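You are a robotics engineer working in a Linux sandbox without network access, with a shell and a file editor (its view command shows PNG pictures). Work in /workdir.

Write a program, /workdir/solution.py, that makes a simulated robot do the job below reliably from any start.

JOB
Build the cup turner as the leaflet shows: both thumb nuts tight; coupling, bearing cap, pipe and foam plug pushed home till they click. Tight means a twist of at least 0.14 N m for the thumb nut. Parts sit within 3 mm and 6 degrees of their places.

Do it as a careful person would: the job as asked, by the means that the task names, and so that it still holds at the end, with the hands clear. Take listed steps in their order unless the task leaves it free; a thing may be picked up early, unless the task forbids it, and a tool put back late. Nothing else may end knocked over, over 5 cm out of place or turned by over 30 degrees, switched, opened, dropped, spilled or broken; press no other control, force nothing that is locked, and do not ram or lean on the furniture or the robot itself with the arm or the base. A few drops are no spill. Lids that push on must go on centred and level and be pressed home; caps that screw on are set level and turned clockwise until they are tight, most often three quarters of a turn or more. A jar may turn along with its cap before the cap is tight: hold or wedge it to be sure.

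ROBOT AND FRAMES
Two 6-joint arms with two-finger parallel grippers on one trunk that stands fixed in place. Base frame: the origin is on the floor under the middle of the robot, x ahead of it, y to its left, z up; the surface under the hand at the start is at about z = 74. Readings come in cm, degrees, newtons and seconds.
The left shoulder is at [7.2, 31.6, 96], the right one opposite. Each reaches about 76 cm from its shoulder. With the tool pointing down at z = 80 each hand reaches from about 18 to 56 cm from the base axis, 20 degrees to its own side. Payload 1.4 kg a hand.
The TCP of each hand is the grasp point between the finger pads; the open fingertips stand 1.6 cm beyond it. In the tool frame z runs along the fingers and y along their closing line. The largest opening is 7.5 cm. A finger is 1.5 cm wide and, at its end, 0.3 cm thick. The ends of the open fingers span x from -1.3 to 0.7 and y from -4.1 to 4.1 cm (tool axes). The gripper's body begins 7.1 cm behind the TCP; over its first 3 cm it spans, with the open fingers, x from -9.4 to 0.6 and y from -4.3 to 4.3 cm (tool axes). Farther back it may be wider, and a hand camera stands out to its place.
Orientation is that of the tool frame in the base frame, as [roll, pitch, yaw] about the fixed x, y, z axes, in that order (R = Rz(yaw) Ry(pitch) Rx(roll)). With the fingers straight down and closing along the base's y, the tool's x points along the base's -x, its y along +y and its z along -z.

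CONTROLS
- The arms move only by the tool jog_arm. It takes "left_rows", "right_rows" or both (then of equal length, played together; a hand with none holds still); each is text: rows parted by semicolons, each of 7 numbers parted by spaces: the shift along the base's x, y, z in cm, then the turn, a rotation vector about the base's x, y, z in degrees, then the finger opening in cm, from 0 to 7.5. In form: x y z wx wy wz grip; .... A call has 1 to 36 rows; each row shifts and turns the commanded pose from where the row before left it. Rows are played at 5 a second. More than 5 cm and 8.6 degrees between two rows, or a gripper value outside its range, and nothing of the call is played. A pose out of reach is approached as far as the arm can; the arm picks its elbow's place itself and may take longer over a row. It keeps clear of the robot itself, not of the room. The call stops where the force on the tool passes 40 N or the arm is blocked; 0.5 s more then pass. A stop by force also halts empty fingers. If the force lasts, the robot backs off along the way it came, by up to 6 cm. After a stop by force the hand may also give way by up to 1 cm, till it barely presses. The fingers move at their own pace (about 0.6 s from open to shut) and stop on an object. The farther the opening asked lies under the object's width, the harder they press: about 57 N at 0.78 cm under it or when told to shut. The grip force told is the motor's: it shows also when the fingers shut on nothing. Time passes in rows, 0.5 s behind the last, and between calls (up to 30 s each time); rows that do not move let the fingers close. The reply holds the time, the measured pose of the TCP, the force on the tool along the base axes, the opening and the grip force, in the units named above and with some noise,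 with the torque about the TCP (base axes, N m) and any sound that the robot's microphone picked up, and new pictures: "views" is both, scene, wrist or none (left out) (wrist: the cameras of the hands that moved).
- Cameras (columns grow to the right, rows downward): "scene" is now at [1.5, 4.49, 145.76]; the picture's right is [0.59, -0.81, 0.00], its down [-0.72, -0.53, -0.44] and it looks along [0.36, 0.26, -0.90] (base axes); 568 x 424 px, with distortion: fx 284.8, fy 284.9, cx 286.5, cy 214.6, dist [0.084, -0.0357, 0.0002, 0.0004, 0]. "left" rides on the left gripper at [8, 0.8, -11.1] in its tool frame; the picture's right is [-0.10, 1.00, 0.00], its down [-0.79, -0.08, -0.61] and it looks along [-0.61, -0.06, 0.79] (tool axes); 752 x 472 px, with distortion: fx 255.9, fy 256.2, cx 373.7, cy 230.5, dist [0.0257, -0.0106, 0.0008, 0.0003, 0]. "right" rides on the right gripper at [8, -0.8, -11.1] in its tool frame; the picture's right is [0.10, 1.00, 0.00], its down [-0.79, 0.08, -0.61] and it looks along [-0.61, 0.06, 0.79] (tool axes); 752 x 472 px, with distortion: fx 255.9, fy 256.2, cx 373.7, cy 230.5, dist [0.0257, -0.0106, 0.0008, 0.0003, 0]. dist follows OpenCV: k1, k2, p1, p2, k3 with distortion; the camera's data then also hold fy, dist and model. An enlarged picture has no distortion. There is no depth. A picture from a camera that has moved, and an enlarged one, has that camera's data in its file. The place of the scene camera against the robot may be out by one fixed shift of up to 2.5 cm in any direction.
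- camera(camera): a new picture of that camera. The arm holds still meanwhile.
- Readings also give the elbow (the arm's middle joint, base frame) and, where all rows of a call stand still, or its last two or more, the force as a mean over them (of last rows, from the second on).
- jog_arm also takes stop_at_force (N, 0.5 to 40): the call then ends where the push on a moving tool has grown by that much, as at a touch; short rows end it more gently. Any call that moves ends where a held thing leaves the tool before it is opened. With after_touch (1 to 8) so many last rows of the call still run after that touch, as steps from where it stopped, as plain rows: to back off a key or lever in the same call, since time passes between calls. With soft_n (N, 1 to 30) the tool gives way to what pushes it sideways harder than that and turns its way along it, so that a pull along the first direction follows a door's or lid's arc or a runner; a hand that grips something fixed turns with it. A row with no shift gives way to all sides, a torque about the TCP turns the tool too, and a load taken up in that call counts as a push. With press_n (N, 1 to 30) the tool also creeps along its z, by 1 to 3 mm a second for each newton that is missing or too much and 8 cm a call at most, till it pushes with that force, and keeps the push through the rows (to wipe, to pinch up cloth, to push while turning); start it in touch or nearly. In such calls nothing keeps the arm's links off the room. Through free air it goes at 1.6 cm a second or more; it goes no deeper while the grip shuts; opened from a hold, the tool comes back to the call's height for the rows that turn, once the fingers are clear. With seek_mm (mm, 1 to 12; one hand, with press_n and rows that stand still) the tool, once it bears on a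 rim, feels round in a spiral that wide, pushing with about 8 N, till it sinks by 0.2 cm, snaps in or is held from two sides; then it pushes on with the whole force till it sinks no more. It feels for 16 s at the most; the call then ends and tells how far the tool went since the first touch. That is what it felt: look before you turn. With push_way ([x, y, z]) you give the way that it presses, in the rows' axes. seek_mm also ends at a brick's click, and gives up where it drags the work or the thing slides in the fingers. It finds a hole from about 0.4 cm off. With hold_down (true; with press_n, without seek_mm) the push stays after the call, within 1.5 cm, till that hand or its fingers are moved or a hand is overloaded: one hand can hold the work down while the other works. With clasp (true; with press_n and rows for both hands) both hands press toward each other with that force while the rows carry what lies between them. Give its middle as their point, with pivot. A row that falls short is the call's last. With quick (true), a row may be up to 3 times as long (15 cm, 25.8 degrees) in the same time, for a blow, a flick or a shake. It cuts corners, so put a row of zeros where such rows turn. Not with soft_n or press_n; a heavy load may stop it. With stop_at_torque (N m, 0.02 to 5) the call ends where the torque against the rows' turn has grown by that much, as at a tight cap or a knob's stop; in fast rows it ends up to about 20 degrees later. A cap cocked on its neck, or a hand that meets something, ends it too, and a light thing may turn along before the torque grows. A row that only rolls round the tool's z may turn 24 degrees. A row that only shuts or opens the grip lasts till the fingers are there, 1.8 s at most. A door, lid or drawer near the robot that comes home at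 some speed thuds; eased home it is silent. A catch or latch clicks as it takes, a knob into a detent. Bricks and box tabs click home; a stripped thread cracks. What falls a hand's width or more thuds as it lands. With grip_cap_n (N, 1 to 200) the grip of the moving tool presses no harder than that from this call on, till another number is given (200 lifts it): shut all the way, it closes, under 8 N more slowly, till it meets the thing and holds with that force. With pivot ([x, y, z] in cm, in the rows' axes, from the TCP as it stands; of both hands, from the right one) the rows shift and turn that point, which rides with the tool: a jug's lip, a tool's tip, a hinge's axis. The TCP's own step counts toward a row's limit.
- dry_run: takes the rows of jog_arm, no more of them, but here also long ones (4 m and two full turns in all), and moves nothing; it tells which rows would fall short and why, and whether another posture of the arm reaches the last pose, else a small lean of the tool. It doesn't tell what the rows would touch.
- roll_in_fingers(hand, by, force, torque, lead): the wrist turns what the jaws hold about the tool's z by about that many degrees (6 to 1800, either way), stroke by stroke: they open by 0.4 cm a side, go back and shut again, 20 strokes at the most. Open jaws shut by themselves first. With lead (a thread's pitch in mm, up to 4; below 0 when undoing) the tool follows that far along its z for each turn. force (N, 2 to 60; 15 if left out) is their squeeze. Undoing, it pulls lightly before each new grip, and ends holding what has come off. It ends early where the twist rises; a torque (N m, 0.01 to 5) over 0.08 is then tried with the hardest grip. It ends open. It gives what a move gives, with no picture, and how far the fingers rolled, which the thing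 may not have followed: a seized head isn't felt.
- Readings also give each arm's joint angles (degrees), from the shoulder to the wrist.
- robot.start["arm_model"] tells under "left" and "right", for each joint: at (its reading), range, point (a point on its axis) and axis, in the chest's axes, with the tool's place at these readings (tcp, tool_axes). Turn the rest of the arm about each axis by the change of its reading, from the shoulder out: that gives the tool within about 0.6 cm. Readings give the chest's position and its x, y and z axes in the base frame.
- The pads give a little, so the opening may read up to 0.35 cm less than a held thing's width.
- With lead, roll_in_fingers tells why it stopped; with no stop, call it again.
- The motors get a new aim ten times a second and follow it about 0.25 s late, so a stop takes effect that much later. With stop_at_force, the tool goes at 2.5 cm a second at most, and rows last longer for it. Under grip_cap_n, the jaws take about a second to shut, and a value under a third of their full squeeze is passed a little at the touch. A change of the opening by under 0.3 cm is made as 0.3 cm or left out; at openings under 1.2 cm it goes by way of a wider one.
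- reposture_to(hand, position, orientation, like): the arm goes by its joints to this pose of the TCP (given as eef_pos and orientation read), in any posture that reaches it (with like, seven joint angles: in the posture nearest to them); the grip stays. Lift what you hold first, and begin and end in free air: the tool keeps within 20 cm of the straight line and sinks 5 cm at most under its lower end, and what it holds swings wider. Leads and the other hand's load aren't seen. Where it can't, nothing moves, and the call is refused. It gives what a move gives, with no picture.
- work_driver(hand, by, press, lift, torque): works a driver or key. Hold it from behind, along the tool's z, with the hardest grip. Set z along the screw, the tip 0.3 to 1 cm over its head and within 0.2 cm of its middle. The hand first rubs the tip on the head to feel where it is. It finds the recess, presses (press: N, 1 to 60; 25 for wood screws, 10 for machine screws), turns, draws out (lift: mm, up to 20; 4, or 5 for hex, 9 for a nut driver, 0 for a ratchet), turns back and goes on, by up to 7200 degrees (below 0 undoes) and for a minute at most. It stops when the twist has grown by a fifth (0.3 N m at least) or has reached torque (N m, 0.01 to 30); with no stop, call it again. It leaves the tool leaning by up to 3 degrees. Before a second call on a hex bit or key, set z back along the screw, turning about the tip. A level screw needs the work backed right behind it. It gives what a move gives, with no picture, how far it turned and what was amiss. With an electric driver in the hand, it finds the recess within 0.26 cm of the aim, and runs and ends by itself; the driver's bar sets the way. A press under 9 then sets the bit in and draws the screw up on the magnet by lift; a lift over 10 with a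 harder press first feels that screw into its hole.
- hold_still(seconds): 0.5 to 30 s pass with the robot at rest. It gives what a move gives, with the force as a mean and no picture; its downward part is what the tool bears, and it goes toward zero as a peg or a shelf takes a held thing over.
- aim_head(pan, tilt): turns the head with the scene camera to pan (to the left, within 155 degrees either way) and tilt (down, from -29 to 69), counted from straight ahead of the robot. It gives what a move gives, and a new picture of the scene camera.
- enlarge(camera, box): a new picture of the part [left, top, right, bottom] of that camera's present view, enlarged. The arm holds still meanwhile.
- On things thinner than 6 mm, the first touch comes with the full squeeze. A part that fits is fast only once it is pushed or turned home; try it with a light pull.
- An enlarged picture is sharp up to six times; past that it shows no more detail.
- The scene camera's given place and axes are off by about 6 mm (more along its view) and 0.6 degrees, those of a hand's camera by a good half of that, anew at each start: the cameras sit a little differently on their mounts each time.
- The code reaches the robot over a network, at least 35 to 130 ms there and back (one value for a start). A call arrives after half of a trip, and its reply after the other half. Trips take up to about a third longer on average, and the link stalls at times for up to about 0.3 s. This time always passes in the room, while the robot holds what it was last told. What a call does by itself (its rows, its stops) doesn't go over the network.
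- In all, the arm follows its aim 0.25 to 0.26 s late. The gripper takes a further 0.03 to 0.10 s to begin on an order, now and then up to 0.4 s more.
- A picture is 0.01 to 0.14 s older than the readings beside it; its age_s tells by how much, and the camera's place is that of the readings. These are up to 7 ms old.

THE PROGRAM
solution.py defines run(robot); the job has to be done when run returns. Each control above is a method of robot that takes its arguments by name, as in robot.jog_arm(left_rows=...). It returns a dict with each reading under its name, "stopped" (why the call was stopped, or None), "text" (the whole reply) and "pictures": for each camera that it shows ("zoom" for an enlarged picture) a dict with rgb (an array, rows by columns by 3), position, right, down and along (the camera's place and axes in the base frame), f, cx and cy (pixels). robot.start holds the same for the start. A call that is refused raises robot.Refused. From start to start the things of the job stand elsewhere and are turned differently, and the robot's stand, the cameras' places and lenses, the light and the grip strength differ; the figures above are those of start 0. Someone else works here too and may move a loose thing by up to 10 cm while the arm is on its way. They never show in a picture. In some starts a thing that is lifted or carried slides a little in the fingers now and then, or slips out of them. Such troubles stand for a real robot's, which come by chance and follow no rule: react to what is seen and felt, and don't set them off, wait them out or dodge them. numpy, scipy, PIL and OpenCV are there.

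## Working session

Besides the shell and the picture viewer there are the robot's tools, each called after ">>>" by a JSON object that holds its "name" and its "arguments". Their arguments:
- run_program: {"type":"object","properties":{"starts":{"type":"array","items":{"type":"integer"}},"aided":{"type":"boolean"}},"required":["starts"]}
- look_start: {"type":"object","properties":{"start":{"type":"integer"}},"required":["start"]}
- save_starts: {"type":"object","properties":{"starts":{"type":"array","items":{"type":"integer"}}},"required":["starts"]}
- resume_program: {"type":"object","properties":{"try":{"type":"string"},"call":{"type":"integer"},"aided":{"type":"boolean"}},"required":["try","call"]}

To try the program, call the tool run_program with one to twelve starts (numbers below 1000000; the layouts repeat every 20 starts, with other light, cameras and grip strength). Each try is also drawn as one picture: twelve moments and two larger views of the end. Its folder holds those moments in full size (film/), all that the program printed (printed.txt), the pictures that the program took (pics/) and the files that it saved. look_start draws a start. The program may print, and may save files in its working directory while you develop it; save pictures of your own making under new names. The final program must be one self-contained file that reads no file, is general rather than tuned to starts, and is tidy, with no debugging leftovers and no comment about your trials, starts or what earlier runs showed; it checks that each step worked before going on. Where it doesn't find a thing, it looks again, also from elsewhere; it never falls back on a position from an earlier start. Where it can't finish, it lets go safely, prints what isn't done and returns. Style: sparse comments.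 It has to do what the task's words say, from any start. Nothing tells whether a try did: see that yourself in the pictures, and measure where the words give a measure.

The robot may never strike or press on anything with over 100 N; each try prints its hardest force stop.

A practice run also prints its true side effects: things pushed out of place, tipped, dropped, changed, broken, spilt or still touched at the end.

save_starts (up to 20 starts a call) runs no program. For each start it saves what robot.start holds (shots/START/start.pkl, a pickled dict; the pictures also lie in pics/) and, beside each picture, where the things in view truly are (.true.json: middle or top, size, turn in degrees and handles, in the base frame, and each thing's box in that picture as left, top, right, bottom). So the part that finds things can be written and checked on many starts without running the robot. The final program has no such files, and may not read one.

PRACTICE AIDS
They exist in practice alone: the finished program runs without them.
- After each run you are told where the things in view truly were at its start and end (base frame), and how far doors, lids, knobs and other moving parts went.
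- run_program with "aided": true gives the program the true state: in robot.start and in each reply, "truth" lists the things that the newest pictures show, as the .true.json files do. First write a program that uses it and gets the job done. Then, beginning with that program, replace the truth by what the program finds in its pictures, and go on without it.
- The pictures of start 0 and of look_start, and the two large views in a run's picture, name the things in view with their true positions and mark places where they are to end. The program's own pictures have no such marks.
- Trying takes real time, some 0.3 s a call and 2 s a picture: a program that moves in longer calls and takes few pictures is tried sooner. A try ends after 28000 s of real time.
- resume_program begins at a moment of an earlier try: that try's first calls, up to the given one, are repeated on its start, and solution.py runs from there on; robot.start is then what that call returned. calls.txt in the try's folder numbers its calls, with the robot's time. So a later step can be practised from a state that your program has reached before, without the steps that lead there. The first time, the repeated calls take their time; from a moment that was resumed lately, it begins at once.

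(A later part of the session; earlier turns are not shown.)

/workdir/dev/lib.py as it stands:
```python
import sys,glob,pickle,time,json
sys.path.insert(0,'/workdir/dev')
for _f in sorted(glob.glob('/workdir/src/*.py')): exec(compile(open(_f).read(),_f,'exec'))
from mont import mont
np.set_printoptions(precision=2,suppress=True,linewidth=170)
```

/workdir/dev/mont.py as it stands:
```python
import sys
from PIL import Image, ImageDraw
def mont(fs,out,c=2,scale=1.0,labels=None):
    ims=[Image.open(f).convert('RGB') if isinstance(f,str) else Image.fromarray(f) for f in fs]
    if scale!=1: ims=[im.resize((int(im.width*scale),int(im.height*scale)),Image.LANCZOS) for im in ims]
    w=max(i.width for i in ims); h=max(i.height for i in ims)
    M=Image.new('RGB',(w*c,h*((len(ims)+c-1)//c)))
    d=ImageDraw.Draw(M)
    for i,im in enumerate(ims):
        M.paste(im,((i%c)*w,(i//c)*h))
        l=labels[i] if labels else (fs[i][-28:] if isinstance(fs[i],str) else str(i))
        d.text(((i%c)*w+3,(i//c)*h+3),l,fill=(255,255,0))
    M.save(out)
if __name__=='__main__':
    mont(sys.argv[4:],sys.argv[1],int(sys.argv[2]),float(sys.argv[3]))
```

```bash
cd /workdir && cat dev/sec.sh dev/off.py dev/hooks.py dev/t8.py; ls tries 2>/dev/null | tail -14; ls -d runs* */ | head -30
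```

```text
#!/bin/bash
# usage: sec.sh run from to [width] ; log lines between two call numbers, without picture lines unless P=1
awk -v A=$2 -v B=$3 -v W=${4:-170} -v P=${P:-0} '/^\[[0-9]+ /{ n=substr($1,2)+0; if (n>=A && n<=B && $0 !~ /CHECKPOINT (inspect|holes)|refit|solution.py|\] stroke|\] back|\] tighten/ && (P || $0 !~ / pic[0-9]+ /)) print substr($0,1,W) }' /workdir/runs/$1/log.txt | sed 's/; the commanded pose is now the measured one//; s/  */ /g'
exec(open('/workdir/dev/lib.py').read())
exec(open('/workdir/dev/hooks.py').read())
class R: pass
def mk(n):
    r=R(); r.start=dict(pickle.load(open(f'/workdir/shots/{n}/start.pkl','rb')))
    r.start['truth']=json.load(open(f'/workdir/shots/{n}/pics/000_scene.true.json'))['things']
    return r
DEV['offline']=True
# ---- development hooks
import pickle, time, os, traceback
from PIL import Image
np.set_printoptions(precision=2, suppress=True, linewidth=170)
DEV = dict(n=0, calls=0, t=0.0, save=True, log=[], t0=time.time(), views=[], shots=0)

def fmt(v):
    if isinstance(v, (float, np.floating)): return f'{v:.2f}'
    if isinstance(v, (tuple, list)): return '(' + ' '.join(map(fmt, v)) + ')'
    return str(v)
def say(*a):
    line = f"[{DEV['calls']} {DEV['t']:.0f}s] " + ' '.join(map(fmt, a))
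    if a[0] == 'TROUBLE': DEV.setdefault('troubles', []).append(f"{DEV['calls']}:{a[1]}")
    if DEV.get('offline'): return print(line)
    with open('log.txt', 'a') as f: f.write(line + '\n')

def overlay(pic, tracks):
    im = pic.rgb.copy()
    for t in tracks:
        w = t.match(1.1)[1] if hasattr(t, 'offsets') else np.ones(len(t.pixels))
        for p, n, a in zip(t.pixels, t.normal, w):
            d = np.array([-n[1], n[0]])
            cv2.line(im, tuple(((p - d) * 16).astype(int).tolist()), tuple(((p + d) * 16).astype(int).tolist()),
                     (0, 255, 0) if a > 0.35 else (255, 0, 255), 1, cv2.LINE_AA, 4)
    return im

SHORT = {'motor upright': 'MU', 'pipe upright': 'PU', 'first board': 'B1', 'second board': 'B2', 'drip tray': 'tray', 'clamp bar': 'bar', 'first nut': 'n1', 'second nut': 'n2', 'bearing cap': 'cap', 'foam plug': 'foam', 'coupling': 'coup', 'left': 'L', 'right': 'R'}
def nm(n):
    k = getattr(n, 'name', getattr(n, 'side', 'table'))
    return SHORT.get(k, k)

_register = Scene.register
def register(self, pic, *a, **k):
    t = time.time()
    before = {n: inv(pic.node.T) @ n.T for n in self.known()}
    scores = _register(self, pic, *a, **k)
    DEV['n'] += 1
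    cam = [k for k, v in self.cameras.items() if v is pic.node][0]
    txt = ' '.join(f"{nm(n)}:{s[0]:.2f}/{s[1]}" + (f"({norm((inv(pic.node.T) @ n.T - before[n])[:3, 3]):.2f})" if n in before else '') for n, s in scores.items())
    say(f"  pic{DEV['n']} {cam} x{pic.f[0] / self.lenses[cam].f[0]:.1f} {time.time() - t:.1f}s", txt)
    DEV['views'].append(dict(n=DEV['n'], shot=getattr(pic, 'shot', None), cam=cam, T=pic.node.T, things={t.name: t.T for t in self.known()}, offsets={t.name: t.item.offset for t in self.known()}, q=[a.true(a.q) for a in self.arms], opening=[a.opening for a in self.arms], scores={nm(n): v for n, v in scores.items()}))
    if DEV['save']:
        others = self.items()
        tr = [t for t in (Track(pic, i, others) for i in others if i.node in scores and i.mesh is not getattr(i.node, 'body', 0)) if t.count]
        for t in tr: t.scan(3)
        Image.fromarray(overlay(pic, tr)).save(f"v{DEV['n']:03d}.jpg", quality=88)
    return scores
Scene.register = register

_pinit = Picture.__init__
def pinit(self, *a):
    _pinit(self, *a); self.shot = DEV['shots']
Picture.__init__ = pinit

_call = Scene.call
def call(self, name, **k):
    if len(DEV.get('troubles', [])) > globals().get('MAXT', 3) or DEV['t'] > globals().get('MAXS', 2500): raise RuntimeError('dev stop')
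    r = _call(self, name, **k)
    DEV['calls'] += 1
    DEV['shots'] += name in ('camera', 'enlarge', 'aim_head')
    DEV['t'] = r.get('t', DEV['t'])
    DEV['last'] = r if 't' in r else DEV.get('last')
    DEV['log'].append((name, k, {a: b for a, b in r.items() if a not in ('pictures', 'truth')}))
    extra = [l for l in r.get('text', '').split('\n') if l and not l.startswith(('left_', 'right_', 't:', 'chest', 'head pan', 'truth', 'left joints', 'right joints'))]
    if name not in ('camera', 'enlarge', 'aim_head') and ([l for l in extra if not l.startswith('stops so far')]): say('   ', name, ' | '.join(l for l in extra if not l.startswith('stops so far'))[:400])
    return r
Scene.call = call

def from_truth(s):
    tr = {}
    for t in s.robot.start['truth']: tr.setdefault(t['name'], []).append(t)
    def put(name, T, sg=(0.2, 0.2, 0.03, 0.2, 0.2, 1.5)): s.put(s.things[name], s.table, T, np.array(sg))
    def at(n, z=None, k=0):
        t = tr[n][k]
        return pose((*t['centre'][:2], t['centre'][2] if z is None else z), rot(t['yaw'] * Z))
    put('base', at('turner base', 74))
    M, P = at('motor parts board', 74), at('pipe parts board', 74)
    put('first board', M); put('second board', P)
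    for n, B, p in (('motor upright', M, (-8, 6, 1.8)), ('pipe upright', M, (-1, 6, 1.8)), ('motor', M, (6.33, 6, 5.0)),
                    ('coupling', P, (1.5, 1.5, 3.15)), ('bush', P, (8.5, 1.5, 3.6)), ('foam plug', P, (-6.7, 1.5, 4.7)), ('pipe', P, (0, 9.5, 2.87))):
        put(n, B @ pose(p), (0.25, 0.25, 0.04, 1, 1, 1.5))
    for n, m, k in (('drip tray', 'drip tray', 0), ('clamp bar', 'clamp bar', 0), ('first nut', 'thumb nut', 0), ('second nut', 'thumb nut', 1)):
        if m in tr and len(tr[m]) > k: put(n, at(m, k=k), (0.2, 0.2, 0.05, 0.5, 0.5, 1.5))

def tool(p, yaw=0, lean=0, side=0):
    return pose(p, rot(yaw * Z) @ rot(side * X) @ rot((180 - lean) * Y))

def key(s, n):
    if n is None: return None
    if isinstance(n, Thing): return n.name
    for k, v in (('left', s.left), ('right', s.right), ('table', s.table), ('head', s.head), ('trunk', s.head.parent.parent), ('lcam', s.left.camera), ('rcam', s.right.camera)):
        if v is n: return k
def unkey(s, k):
    return s.things.get(k) or {None: None, 'left': s.left, 'right': s.right, 'table': s.table, 'head': s.head, 'trunk': s.head.parent.parent, 'lcam': s.left.camera, 'rcam': s.right.camera}[k]
def simple(o): return {k: v for k, v in vars(o).items() if isinstance(v, (bool, int, float, str, np.ndarray, np.floating)) or v is None}
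def checkpoint(s, label):
    D = dict(start=DEV['start'], P=s.belief.P, mount=s.head.parent.local, calls=DEV['calls'], n=DEV['n'], scene=simple(s),
             nodes=[(key(s, n), key(s, n.parent) if isinstance(n, Thing) else None, simple(n)) for n in s.belief.nodes],
             held=[key(s, a.held) for a in s.arms], done=getattr(s, 'done', []), kits={k: (KITS.index(t.kit[0]), t.kit[1]) for k, t in s.things.items() if t.kit}, offsets={k: t.item.offset for k, t in s.things.items()})
    if not os.path.exists('start.pkl'): pickle.dump(dict(D['start']), open('start.pkl', 'wb'))
    del D['start']
    pickle.dump(D, open(f'ck_{DEV["calls"]}.pkl', 'wb')); say('CHECKPOINT', label)
def begin(robot, cls):
    if 'RESUME' not in globals():
        DEV['start'] = robot.start
        return cls(robot)
    return restore(robot, cls, *RESUME)
def restore(robot, cls, run, call):
    D = pickle.load(open(f'/workdir/runs/{run}/ck_{call}.pkl', 'rb')); D['start'] = pickle.load(open(f'/workdir/runs/{run}/start.pkl', 'rb'))
    class R: start = D['start']; Refused = KeyError
    s = cls(R); s.robot = robot; DEV.update(start=D['start'], calls=D['calls'], n=D['n'])
    s.belief.P, s.head.parent.local, s.belief.nodes = D['P'], D['mount'], []
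    vars(s).update(D['scene'])
    for k, p, v in D['nodes']:
        n = unkey(s, k); vars(n).update(v); s.belief.nodes.append(n)
        if p: n.parent = unkey(s, p)
    for k, o in D.get('offsets', {}).items(): s.things[k].item = Item(s.things[k].shape.mesh, s.things[k], o)
    s.done = list(D.get('done', []))
    for k, (i, flip) in D.get('kits', {}).items(): s.things[k].kit = KITS[i], flip
    for a, k in zip(s.arms, D['held']):
        a.held = unkey(s, k); q = a.q
        if robot is not None: a.read(robot.start); say('resumed', a.q - q)
    if robot is None: s.robot = R
    else: robot.start.update({k: v for k, v in D['start'].items() if k.endswith('eef_pos')})
    return s

def run(robot):
    try:
        main(robot)
    except Exception:
        say(traceback.format_exc()[-1200:]); print(traceback.format_exc()[-300:])
    finally:
        pickle.dump(DEV['log'], open('log.pkl', 'wb')); pickle.dump((DEV['views'], DEV['shots']), open('views.pkl', 'wb'))
        print('done', f"{time.time() - DEV['t0']:.0f}s real, cpu {time.process_time():.0f}")

def truth(s, *names, cam='scene'):
    if cam: s.picture(cam)
    r = s.call('hold_still', seconds=0.5)
    return [(x['name'].split()[-1], x['centre'], x.get('yaw'), x.get('tilt')) for x in r.get('truth', []) if any(n in x['name'] for n in names)]

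def spy(kind, s, thing, pic, aim):
    if DEV.get('offline'): return
    DEV['spied'] = DEV.get('spied', 0) + 1
    checkpoint(s, kind)
    pickle.dump(dict(ck=DEV['calls'], thing=thing.name, aim=aim, cam=[k for k, v in s.cameras.items() if v is pic.node][0], rgb=cv2.imencode('.png', pic.rgb)[1], f=pic.f, centre=pic.centre, dist=pic.dist), open(f"spy{DEV['spied']:02d}.pkl", 'wb'))

TN = {'base': 'turner base', 'motor': 'geared motor', 'first nut': 'thumb nut', 'second nut': 'thumb nut', 'coupling': 'shaft coupling', 'bush': 'bearing bush', 'pipe': 'banded pipe', 'foam plug': 'green foam plug', 'first board': 'board', 'second board': 'board'}
def report(s, tr, th):
    if not th.known: return f'{nm(th)}:MISSING'
    if th.name == 'leaflet': return ''
    c = apply(th.T, th.shape.mesh.middle); ts = [t for t in tr if t['name'].endswith(TN.get(th.name, th.name))]
    if not ts: return f'{nm(th)}:notruth'
    t = min(ts, key=lambda t: norm(c[:2] - t['centre'][:2])); ref = s.things['base']; tb = [x for x in tr if x['name'] == 'turner base'][0]
    d = norm(c[:2] - t['centre'][:2] - (ref.T[:2, 3] - tb['centre'][:2]) * (th is not ref)); dz = c[2] - t['centre'][2]
    bad = d > 1.2 + (th is ref) or abs(dz) > 0.8; ex = ''
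    if th.name in ('base', 'drip tray', 'clamp bar', 'first board', 'second board'): bad |= abs(wrap(heading(th.T[:3, 0]) - t['yaw'], 360 if th is ref else 180)) > 5
    if th.name in ('motor', 'coupling', 'foam plug', 'pipe'): bad |= abs(wrap(heading(th.T[:3, 0]) + 90)) > 30
    if 'nut' in th.name or th.name in ('bearing cap', 'drip tray', 'clamp bar'): bad |= abs(angle(th.T[:3, 2], Z) - t['tilt']) > 10; ex = f"t{angle(th.T[:3, 2], Z):.0f}/{t['tilt']}"
    if 'upright' in th.name: bad |= angle(th.T[:3, 2], Z) > 5
    return f'{nm(th)}:BAD d{d:.1f} z{dz:.1f} y{heading(th.T[:3, 0]):.0f} {ex}' if bad else ''
def judge(s):
    if 'truth' not in s.robot.start: return
    s.aim_head(s.base.T[:3, 3]); tr = s.call('hold_still', seconds=0.5)['truth']
    b = [t for t in tr if t['name'] == 'turner base'][0]; B = pose((*b['centre'][:2], 74), rot(b['yaw'] * Z)); W = {'base': SAME}; out = []
    for name, seat in SEATS.items():
        W[name] = W[seat.host] @ pose(seat.at); th = s.things[name]; want = apply(W[name], th.shape.mesh.middle)
        ts = [t for t in tr if t['name'].endswith(TN.get(name, name))]
        if not ts: out.append(nm(th) + ':unseen'); continue
        d = min((apply(inv(B), t['centre']) - want for t in ts), key=norm)
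        if norm(d) > 0.2: out.append(f'{nm(th)}{d.round(2)}')
    print('JUDGE', ' '.join(out) or 'all within 0.2'); say('JUDGE', out)

def main(robot):
    s = begin(robot, Builder)
    try:
        if not s.done and 'RESUME' not in globals(): s.prepare()
        elif not s.done and globals().get('PREP'):
            s.survey = lambda: None; s.prepare()
        s.build()
    except Trouble as t:
        say('GAVE UP', t); print('GAVE UP', t)
    finally:
        print(f"t={DEV['t']:.0f}", 'done:', len(s.done), 'troubles:', DEV.get('troubles'))
    s.retire()
    if len(s.done) == 12: judge(s)
dev/
pics/
runs
runs/
shots/
src/
start0/
```

```bash
cd /workdir && grep -n "CHECKPOINT\|TROUBLE" runs/055_start37/log.txt | grep -v "inspect\|holes" | tail -12; P=1 dev/sec.sh 055_start37 395 460 200 | tail -70
```

```text
86:[110 270s] CHECKPOINT drip tray
112:[138 336s] CHECKPOINT motor
136:[165 404s] CHECKPOINT clamp bar
166:[194 464s] CHECKPOINT first nut
219:[271 664s] CHECKPOINT second nut
316:[407 1048s] CHECKPOINT coupling
345:[445 1133s] TROUBLE the coupling is not where it was
375:[469 1194s] TROUBLE no grip is found for the coupling
377:[470 1226s] TROUBLE no grip is found for the coupling
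379:[471 1258s] TROUBLE no grip is found for the coupling
381:[472 1290s] TROUBLE no grip is found for the coupling
383:[473 1321s] TROUBLE no grip is found for the coupling
[407 1048s] pic77 left x3.9 1.2s L:0.74/171 base:0.60/151(0.11) B1:0.48/112(0.09) PU:0.51/36(0.10) MU:0.54/78(0.09) motor:0.59/126(0.08) bar:0.46/157(0.07) n2:0.62/180(0.09)
[407 1048s] second nut sits [ 0.02 -0.02 -0.04 0.06 -0.59 -0. ]
[407 1048s] CHECKPOINT coupling
[407 1048s] ways coupling target (8 10) ((8.04 left False))
[409 1056s] pic78 left x1.0 0.4s leaflet:0.86/15(0.18) B2:0.89/146(0.17) pipe:0.77/126(0.15) foam:0.87/48(0.14) coup:0.55/57(0.15) bush:0.50/93(0.17) L:0.63/147
[411 1058s] pic79 left x3.3 0.2s pipe:0.74/63(0.13) bush:0.39/64(0.09) L:0.69/234 coup:0.64/217(0.08)
[417 1072s] gripped coupling 2.70 2.58 [-0.03 0.22 -0.21 0.21 0.09 0.26]
[418 1074s] lifted [ 2.6 -3. -1.1] [-0.14 0.21 0.64 0.28 0.52 0.2 ]
[419 1075s] ways coupling target (1 0) ((5.86 left False))
[422 1086s] pic80 left x1.0 0.5s base:0.71/44(0.02) leaflet:0.80/93(0.10) B2:0.89/59(0.10) PU:0.75/60(0.02) motor:0.81/56(0.06) pipe:0.53/33(0.11) coup:0.58/67(0.12) tray:0.69/46(0.02) bar:0.62/80(0
[422 1086s] pic81 left x1.0 0.5s base:0.71/44(0.01) leaflet:0.81/93(0.01) B2:0.89/59(0.00) PU:0.78/58(0.01) motor:0.78/57(0.00) pipe:0.53/33(0.00) coup:0.57/67(0.02) tray:0.69/46(0.01) bar:0.60/79(0
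[422 1086s] hold [-0.02 0.01 -0.13 0.01 -0.09 -0.21] 0.00
[424 1089s] pic82 left x2.4 0.6s base:0.75/66(0.13) PU:0.62/98(0.12) MU:0.61/17(0.14) motor:0.53/55(0.11) coup:0.64/169(0.06) bar:0.46/206(0.10) n2:0.69/185(0.09) L:0.54/176 n1:0.68/178(0.10)
[426 1095s] try 0 [0. 0. 0.] 1.59
[427 1099s] fed 0.49 [-1.9 -2.9 0.8] [ 0.49 -0.36 -0.02]
[427 1099s] touch right 5.20 [ 0.05 0.42 -0.91] [-0.14 -0.9 -0.42]
[430 1109s] pic83 right x1.0 0.6s base:0.58/139(0.09) leaflet:0.80/366(0.17) B2:0.72/81(0.08) PU:0.60/43(0.09) tray:0.54/161(0.09) R:0.51/151 foam:0.64/32(0.07)
[432 1114s] press 0 -0.20 [-0.15 0.01 -0.14] [-0.1 -0.8 -0.2] ([-0.6 -2.1 1. ] [ 0.11 0.34 0.26 1.03 -0.55 0.2 ])
[433 1116s] press 2 -0.10 [-0.15 0.02 -0.1 ] [-1.1 -1.3 0. ] ([2.2 3.4 4.3] [ 0.06 0.32 0.21 0.81 -0.69 0.11])
[434 1118s] press 4 0.09 [-0.11 0.01 -0.04] [ 1.7 -3.4 0.7] ([1.2 3. 8.3] [ 0.1 0.23 0.1 0.63 -0.57 -0.04])
[435 1119s] press 6 0.31 [-0.13 0.02 0. ] [-0.7 -4.9 0.7] ([-0.6 -2.8 11. ] [-0.02 0.24 0.01 0.73 -0.59 0.05])
[436 1121s] press 8 0.51 [-0.15 0.03 0.07] [-3.1 -7.4 0.7] ([ 0.5 -0.9 11.1] [ 0.19 0.11 -0.04 0.73 -0.58 -0.15])
[440 1128s] pressed 10 0.51 None False
[445 1133s] pic84 left x1.0 3.1s base:0.67/97(0.12) leaflet:0.66/85(0.19) B2:0.86/55(0.15) PU:0.57/70(0.12) MU:0.82/35(0.13) motor:0.34/59(0.12) pipe:0.67/33(0.17) coup:0.19/25(0.12) tray:0.61/42(0.
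[445 1133s] TROUBLE the coupling is not where it was
[450 1154s] pic85 left x1.0 0.5s base:0.76/154(0.10) leaflet:0.42/73(0.15) B1:0.88/111(0.06) B2:0.82/77(0.15) PU:0.63/81(0.10) MU:0.66/46(0.09) motor:0.53/31(0.08) pipe:0.54/24(0.16) tray:0.69/45(0.
[451 1154s] again False (motor coup)
[451 1154s] pic86 left x5.9 3.4s L:0.59/39 base:0.66/62(0.16) PU:0.72/106(0.16) MU:0.76/95(0.17) bar:0.63/209(0.19) n1:0.26/54(0.20) n2:0.73/237(0.18) motor:0.72/151(0.18) coup:0.15/128(0.22)
[451 1154s] again False (n1 coup)
[451 1154s] pic87 left x5.9 3.3s L:0.59/39 base:0.65/65(0.03) PU:0.72/98(0.02) MU:0.77/95(0.04) bar:0.59/219(0.03) n2:0.67/237(0.03) motor:0.72/153(0.03) n1:0.67/48(0.07) coup:0.20/157(0.03)
[452 1168s] outlook 0 left (coup)
[453 1168s] pic88 left x1.0 0.4s base:0.64/79(0.41) leaflet:0.64/105(0.53) B1:0.70/90(0.29) PU:0.72/64(0.40) MU:0.75/20(0.33) motor:0.49/25(0.27) tray:0.64/33(0.43) bar:0.54/41(0.24) n1:0.66/27(0.25
[454 1168s] coupling [31.75 45.75] ((3.18 0.64) (-2.12 0.58) (-5.80 0.56))
[455 1168s] coupling [39.25 44.5 ] ((1.26 0.62) (-4.22 0.56) (-5.18 0.52))
[456 1168s] coupling [20.75 42.25] ((-8.72 0.53) (-13.14 0.49) (-15.17 0.51))
[457 1168s] coupling [20.75 32.25] ((2.79 0.62) (-12.36 0.50))
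[459 1182s] outlook 1 scene (coup)
[460 1182s] pic89 scene x1.0 0.2s base:0.66/70(0.11) leaflet:0.81/103(0.07) B1:0.78/32(0.08) B2:0.87/77(0.05) PU:0.52/33(0.11) MU:0.71/17(0.10) motor:0.46/14(0.09) pipe:0.78/35(0.05) foam:0.71/16(0.
```

```bash
cd /workdir && python dev/mont.py /tmp/m.jpg 2 0.9 runs/055_start37/v081.jpg runs/055_start37/v082.jpg runs/055_start37/v083.jpg runs/055_start37/v084.jpg; P=1 dev/sec.sh 055_start33 355 430 200 | tail -60
```

```text
[355 803s] fed 0.65 [-1.2 -0.7 3.8] [0.1 0.18 0.65]
[368 838s] pic70 left x2.9 0.5s base:0.71/33(0.05) B1:0.58/144(0.14) MU:0.51/81(0.04) L:0.56/291 motor:0.51/166(0.03) bar:0.35/199(0.03) n1:0.52/47(0.05) n2:0.62/157(0.10)
[389 902s] pic71 left x2.9 0.8s base:0.71/35(0.12) B1:0.59/147(0.07) MU:0.48/84(0.07) L:0.57/288 motor:0.55/174(0.07) bar:0.36/198(0.07) n1:0.59/32(0.08) n2:0.63/158(0.07)
[399 932s] jog_arm stopped in row 5 (left hand): the torque grew by the amount asked
[410 942s] pic72 left x3.4 0.5s base:0.60/164(0.03) B1:0.50/118(0.07) motor:0.38/142(0.03) n1:0.62/14(0.03) L:0.60/186 PU:0.46/15(0.03) MU:0.49/112(0.04) bar:0.35/141(0.03) n2:0.47/157(0.02)
[410 942s] second nut sits [ 0. -0.01 -0.04 -0.07 -0.75 0. ]
[410 942s] CHECKPOINT coupling
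[410 942s] ways coupling target (2 18) ()
[410 942s] ways coupling outlet (2 18) ((10.05 right False))
[413 965s] pic73 right x1.0 1.5s B2:0.83/139(0.19) pipe:0.57/118(0.21) foam:0.75/50(0.17) coup:0.26/56(0.19) bush:0.38/88(0.19) R:0.55/139
[413 965s] TROUBLE the coupling is not where it was
[415 973s] outlook 0 right (coup)
[416 973s] pic74 right x1.0 0.6s base:0.65/143(0.21) leaflet:0.76/113(0.21) B2:0.54/134(0.21) PU:0.52/84(0.20) pipe:0.70/54(0.19) foam:0.48/54(0.19) bush:0.43/45(0.19) tray:0.55/135(0.20) R:0.55/168
[417 973s] coupling holder [ 43.45 -12.53] ((40.16 0.86) (21.68 0.72))
[417 973s] ways coupling target (2 18) ()
[417 973s] ways coupling outlet (2 18) ((14.05 left False) (10.67 right False))
[419 986s] pic75 right x1.0 1.7s B2:0.82/139(0.21) pipe:0.56/115(0.21) foam:0.72/51(0.21) coup:0.27/55(0.19) bush:0.41/87(0.18) R:0.58/139
[419 986s] TROUBLE the coupling is not where it was
[421 993s] outlook 0 right (coup)
[422 993s] pic76 right x1.0 0.5s base:0.67/154(0.18) leaflet:0.78/113(0.19) B2:0.55/139(0.15) PU:0.50/77(0.18) pipe:0.69/67(0.14) foam:0.47/55(0.14) bush:0.44/46(0.13) tray:0.53/137(0.16) R:0.55/168
[423 993s] coupling holder [ 43.4 -12.57] ((39.71 0.86) (23.82 0.73))
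[423 993s] ways coupling target (2 18) ()
[423 993s] ways coupling outlet (2 18) ((10.60 right False))
[425 1005s] pic77 right x1.0 1.7s B2:0.83/136(0.23) pipe:0.60/108(0.24) foam:0.72/53(0.24) coup:0.29/55(0.21) bush:0.44/88(0.19) R:0.58/139
[425 1005s] TROUBLE the coupling is not where it was
[427 1012s] outlook 0 right (coup)
[428 1012s] pic78 right x1.0 0.5s base:0.66/156(0.25) leaflet:0.79/114(0.27) B2:0.51/142(0.17) PU:0.56/71(0.25) pipe:0.70/62(0.17) foam:0.46/57(0.17) bush:0.43/46(0.13) tray:0.55/140(0.21) R:0.55/16
[429 1012s] coupling holder [ 43.37 -12.6 ] ((39.27 0.86) (23.97 0.73))
[429 1012s] ways coupling target (2 20) ()
[429 1012s] ways coupling outlet (2 20) ((11.82 right False))
```

View /tmp/m.jpg

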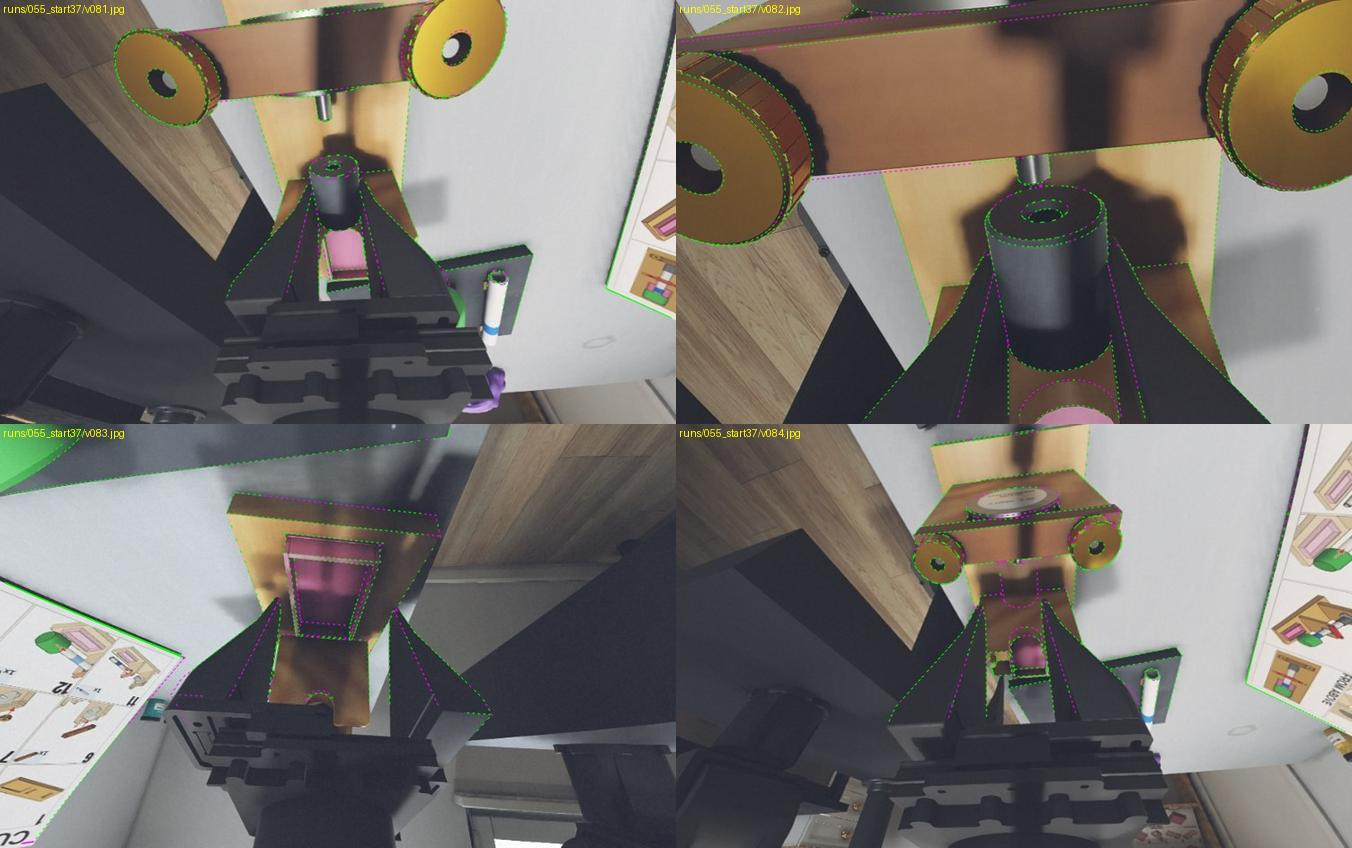

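```bash
cd /workdir && for r in runs/05[2-5]_start*; do awk -v R=$(basename $r) '/CHECKPOINT coupling/{f=1} /CHECKPOINT bush/{f=0} f && /\] (fed|pressed|coupling sits|spanned|squeezed|TROUBLE)/{s=s " | " $0} END{if(s) print R, s}' $r/log.txt | sed 's/\[[0-9]* [0-9]*s\]//g; s/  */ /g' | cut -c1-420; done; python dev/mont.py /tmp/m.jpg 2 0.9 runs/055_start33/v073.jpg runs/055_start33/v074.jpg
```

```text
054_start21 | fed 0.25 [-1.4 -3.4 -0.4] [ 0.25 -0.07 0.29] | pressed 10 0.68 None False | coupling sits [-0.01 -0.19 -0.09 2.47 0.01 -0.15] | spanned left 2.61 7.09 [ 0.08 -0.01 0.07 0.1 -0.28 0.08] [-0.7 0.1 0.1] | squeezed 24 6.31 [ 1. 0.8 -1.9] snap
054_start23 | fed 0.26 [ 0.2 -3.4 1.7] [0.26 0.08 0.21] | pressed 10 0.97 None False | coupling sits [ 0.02 -0.02 0.02 -0.02 -0.01 0.05] | spanned left 1.49 6.92 [ 0.08 0.07 0.01 0.04 -0.14 0.07] [-0.5 0.2 0.4] | squeezed 24 6.28 [ 1.1 -0.4 0.7] snap
054_start24 | fed 0.19 [-0.4 -3.4 1.7] [0.19 0.04 0.29] | pressed 10 0.90 None False | coupling sits [ 0.04 -0.01 0.03 -0.14 0.06 0.82] | spanned left 1.86 6.91 [-0.05 0.05 -0.08 -0.01 0.06 0.01] [-0.4 0.1 0.5] | squeezed 24 6.28 [-0.9 1.2 -1.1] snap
054_start27 | fed 0.15 [1. 2.4 0.3] [ 0.15 -0.04 0.32] | TROUBLE a pose is out of reach | fed 0.44 [-1. -9.8 -1.5] [0.44 0.03 0.26] | pressed 12 0.54 None False | coupling sits [-0.05 -0.11 -0.11 1.98 -0.02 0.02] | spanned left 2.65 7.01 [ 0.03 0.02 0.1 0.1 0. -0.17] [ 2. -1.1 -0.5] | squeezed 24 6.31 [ 1.2 -0.3 -1.5] snap
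054_start30 | fed 0.43 [ 0.1 -3.2 -0.7] [ 0.43 -0.02 0.09] | pressed 10 0.82 None False | coupling sits [ 0.02 -0.03 -0.07 1.39 -0.03 0.2 ] | spanned left 1.59 6.93 [ 0.01 0.06 0.09 -0.13 -0.28 0.12] [-1.4 0.4 -0.7] | squeezed 24 6.29 [ 0.1 -0.2 -0.7] snap
054_start32 | fed 0.18 [ 1.6 -3.7 0.3] [ 0.18 -0.06 0.18] | pressed 10 0.92 None False | coupling sits [-0.03 -0.01 0.02 -0.2 -0.02 0.27] | spanned left 1.74 6.90 [ 0.17 -0.05 0.02 0.16 -0.21 -0.12] [-0.9 0.7 -0.6] | squeezed 24 6.29 [ 0.8 0.1 -1.9] snap
055_start33 | TROUBLE the coupling is not where it was | TROUBLE the coupling is not where it was | TROUBLE the coupling is not where it was
055_start37 | fed 0.49 [-1.9 -2.9 0.8] [ 0.49 -0.36 -0.02] | pressed 10 0.51 None False | TROUBLE the coupling is not where it was | TROUBLE no grip is found for the coupling | TROUBLE no grip is found for the coupling | TROUBLE no grip is found for the coupling | TROUBLE no grip is found for the coupling | TROUBLE no grip is found for the coupling
055_start38 | fed 0.27 [ 1.4 -3. 0.2] [0.27 0.05 0.2 ] | pressed 10 0.94 None False | coupling sits [ 0.01 0.01 0.01 -0.25 -0.04 -0.21] | TROUBLE no hand can span the motor and the coupling | TROUBLE no hand can span the motor and the coupling | fed 0.28 [-1.5 -2.2 0.5] [ 0.28 -0.01 0.1 ] | pressed 12 1.12 None False | coupling sits [ 0.01 0.03 -0.02 0.07 0.02 0.1 ] | TROUBLE no hand can span the motor and the coupli
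055_start43 | fed 0.24 [-1. -3.4 0.6] [0.24 0.06 0.21] | pressed 10 0.91 None False | coupling sits [ 0.02 -0.02 0.02 -0.02 0. 0.09] | TROUBLE no hand can span the motor and the coupling | TROUBLE no hand can span the motor and the coupling | fed 0.27 [ 0.6 -3.4 1.8] [0.27 0.08 0.12] | pressed 12 1.09 None False | coupling sits [ 0.03 -0.01 -0. 0.07 -0. 0.16] | TROUBLE no hand can span the motor and the coupling | TR
055_start47 | fed 0.24 [ 1. 0.9 -0.9] [0.24 0.01 0.42] | pressed 10 0.57 None False | coupling sits [-0.03 -0.18 -0.12 1.21 0.07 0.25] | TROUBLE no hand can span the motor and the coupling | TROUBLE no hand can span the motor and the coupling
055_start52 | fed 0.21 [ 1.7 -3.2 0.7] [ 0.21 -0.03 0.16] | pressed 10 0.95 None False | coupling sits [-0.01 -0.01 -0.01 -0.31 -0.11 -0.2 ] | TROUBLE no hand can span the motor and the coupling | TROUBLE no hand can span the motor and the coupling | fed 0.25 [-0.1 -2.9 -0.4] [ 0.25 -0.08 0.11] | pressed 12 1.15 None False | coupling sits [-0. -0. -0. 0. 0. -0.] | TROUBLE no hand can span the motor and the coupling |
```

View /tmp/m.jpg

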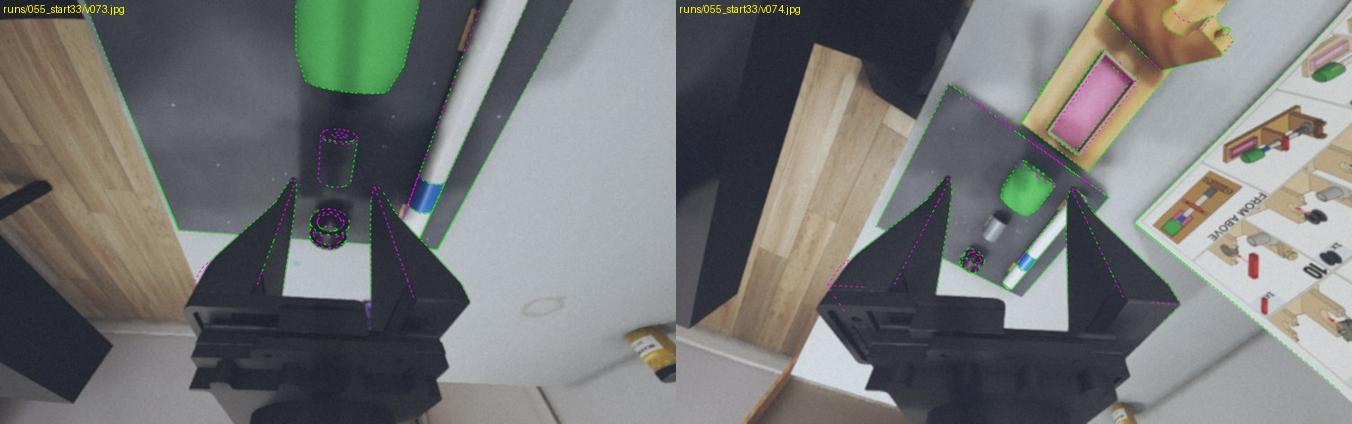

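```bash
cd /workdir && grep -n "CHECKPOINT\|TROUBLE" runs/055_start38/log.txt | grep -v "inspect\|holes" | tail -12; P=1 dev/sec.sh 055_start38 505 580 210 | tail -70
```

```text
132:[147 307s] CHECKPOINT clamp bar
157:[177 369s] CHECKPOINT first nut
214:[261 569s] CHECKPOINT second nut
266:[336 745s] CHECKPOINT coupling
297:[374 830s] TROUBLE no hand can span the motor and the coupling
298:[375 834s] TROUBLE no hand can span the motor and the coupling
329:[415 911s] TROUBLE no hand can span the motor and the coupling
330:[416 914s] TROUBLE no hand can span the motor and the coupling
331:[417 916s] TROUBLE no hand can span the motor and the coupling
365:[459 999s] CHECKPOINT bush
392:[486 1071s] CHECKPOINT bearing cap
449:[557 1244s] TROUBLE the bearing cap does not click
[506 1121s] pic95 left x1.0 0.5s base:0.81/196(0.25) leaflet:0.86/31(0.33) B2:0.67/167(0.36) pipe:0.74/50(0.35) foam:0.78/110(0.29) tray:0.69/166(0.25) cap:0.82/63(0.04) L:0.68/114
[506 1121s] hold [ 0.03 0.02 0.02 -0.13 0.26 0.18] -0.02
[508 1130s] pic96 right x1.0 0.8s base:0.63/34(0.20) leaflet:0.68/71(0.12) B2:0.80/96(0.31) PU:0.66/61(0.19) MU:0.57/45(0.18) motor:0.45/26(0.15) pipe:0.54/188(0.27) foam:0.51/48(0.27) coup:0.44/25(0.16) bush
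[510 1132s] pic97 right x3.4 0.3s leaflet:0.78/148(0.08) B2:0.40/31(0.10) R:0.55/325 cap:0.54/172(0.26)
[516 1149s] gripped bearing cap 1.20 1.11 [-0.33 -0.4 0.45 -1.26 0.59 -0.91]
[519 1160s] ways bearing cap target (0 1) ((9.42 right False))
[521 1168s] again False (n1)
[521 1168s] pic98 right x1.0 2.3s leaflet:0.67/159(0.42) cap:0.56/57(0.14) R:0.71/71 PU:0.73/125(0.31) coup:0.52/106(0.51) bush:0.84/68(0.34) n1:0.53/32(0.65) MU:0.64/100(0.57) motor:0.49/78(0.51) bar:0.60/81
[521 1168s] pic99 right x1.0 0.2s leaflet:0.69/159(0.06) PU:0.73/122(0.02) MU:0.65/98(0.01) motor:0.52/77(0.01) coup:0.52/106(0.00) bush:0.85/68(0.02) cap:0.56/57(0.01) bar:0.61/81(0.01) n1:0.55/29(0.01) n2:0
[521 1168s] hold [-0.13 0.03 -0.06 0.5 -0.34 0.13] -0.06
[523 1171s] pic100 right x3.1 0.5s leaflet:0.59/129(0.49) cap:0.40/110(0.05) R:0.57/198 PU:0.34/196(0.40) coup:0.48/118(0.39) bush:0.67/126(0.38)
[527 1184s] try 0 [0. 0. 0.] 1.17
[528 1187s] fed -0.07 [-1.6 -6. 1.8] [ 0.03 -0.08 -0.07]
[532 1191s] again False (pipe)
[532 1191s] pic101 right x1.0 2.9s leaflet:0.72/145(0.40) coup:0.61/71(0.33) bush:0.68/46(0.25) n1:0.65/20(0.37) R:0.63/120 base:0.37/48(0.31) B1:0.78/67(0.73) PU:0.67/104(0.30) MU:0.55/133(0.40) motor:0.51/4
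[532 1191s] bearing cap sits [ 0.04 0.07 -0.07 -0.11 -0.64 0.53]
[532 1191s] touch left 3.78 [-0.01 0. -1. ] [0.06 1. 0. ]
[536 1212s] pic102 left x1.0 0.5s base:0.72/89(0.14) leaflet:0.85/148(0.09) B2:0.76/55(0.09) PU:0.59/45(0.13) foam:0.59/18(0.08) coup:0.80/32(0.16) bush:0.40/51(0.12) tray:0.55/38(0.13) cap:0.69/76(0.18) L:0.
[538 1216s] press 0 -0.11 [ 0.07 0.01 -0. ] [ 0.3 -0.2 0.7] None
[539 1218s] press 2 -0.09 [ 0.04 -0.02 -0. ] [-0.1 0.3 1.6] None
[540 1220s] press 4 -0.06 [ 0.06 -0.03 -0. ] [ 0.1 -0.4 4.5] None
[541 1221s] press 6 -0.01 [ 0.02 -0.02 -0. ] [-0.1 -0.2 7. ] None
[542 1223s] press 8 0.01 [ 0.04 0.02 -0. ] [-0.3 -0.5 8.8] None
[543 1224s] press 10 0.04 [ 0.01 -0.04 -0. ] [-0.5 -0.5 10. ] None
[544 1226s] press 12 0.06 [ 0.02 -0.04 -0. ] [ 1.3 0.1 11.6] None
[545 1228s] press 14 0.08 [-0.01 -0.08 -0. ] [-0.2 -0.8 13.4] None
[546 1229s] press 16 0.11 [ 0.03 0. -0. ] [ 0.1 -0.2 16.2] None
[547 1231s] press 18 0.13 [ 0.01 -0. -0. ] [ 0.7 -0.1 18. ] None
[548 1232s] press 20 0.15 [ 0.02 -0. -0. ] [ 0.7 -0.3 19.3] None
[549 1234s] press 22 0.20 [-0.02 0.03 0. ] [-1. 0.1 20.9] None
[553 1240s] pressed 24 0.20 None False
[556 1244s] pic103 left x1.0 0.9s base:0.72/47(0.15) leaflet:0.64/229(0.18) B2:0.83/60(0.20) PU:0.78/41(0.15) MU:0.82/41(0.17) motor:0.65/68(0.17) pipe:0.79/21(0.24) foam:0.57/56(0.17) coup:0.82/11(0.16) bush
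[557 1244s] pic104 left x6.0 0.5s B2:0.89/40(0.08) PU:0.44/161(0.03) pipe:0.81/84(0.14) foam:0.37/249(0.07) bush:0.54/330(0.03) tray:0.56/37(0.04) cap:0.79/364(0.05) L:0.70/84
[557 1244s] cap stands -0.00
[557 1244s] TROUBLE the bearing cap does not click
[558 1248s] ways bearing cap target (22 2) ((24.17 right True))
[563 1271s] pic105 right x1.0 0.9s base:0.53/55(0.15) leaflet:0.70/143(0.25) B1:0.78/83(0.56) PU:0.66/107(0.16) MU:0.57/129(0.28) motor:0.50/51(0.29) pipe:0.40/55(0.27) coup:0.60/73(0.25) bush:0.70/31(0.18) t
[565 1274s] again False (n1)
[565 1274s] pic106 right x3.1 2.9s R:0.46/298 leaflet:0.76/91(0.48) PU:0.54/206(0.32) coup:0.47/166(0.30) bush:0.43/151(0.29) cap:0.70/64(0.30) n1:0.53/33(0.39)
[571 1290s] gripped bearing cap 1.20 1.09 [ 0.03 -0.01 -0.01 -0.03 -0.05 0.08]
[572 1291s] lifted [-0.5 -2.6 -1.2] [-0.03 -0.1 0.17 -0.05 0.21 0. ]
[573 1293s] ways bearing cap target (0 1) ((16.03 right True))
[576 1303s] again False (leaflet pipe)
[576 1303s] pic107 right x1.0 1.7s cap:0.37/63(0.10) R:0.64/75 leaflet:0.59/100(1.19) B2:0.77/156(0.72) pipe:0.74/152(0.79)
[577 1303s] f.fit, self.things[name])
```

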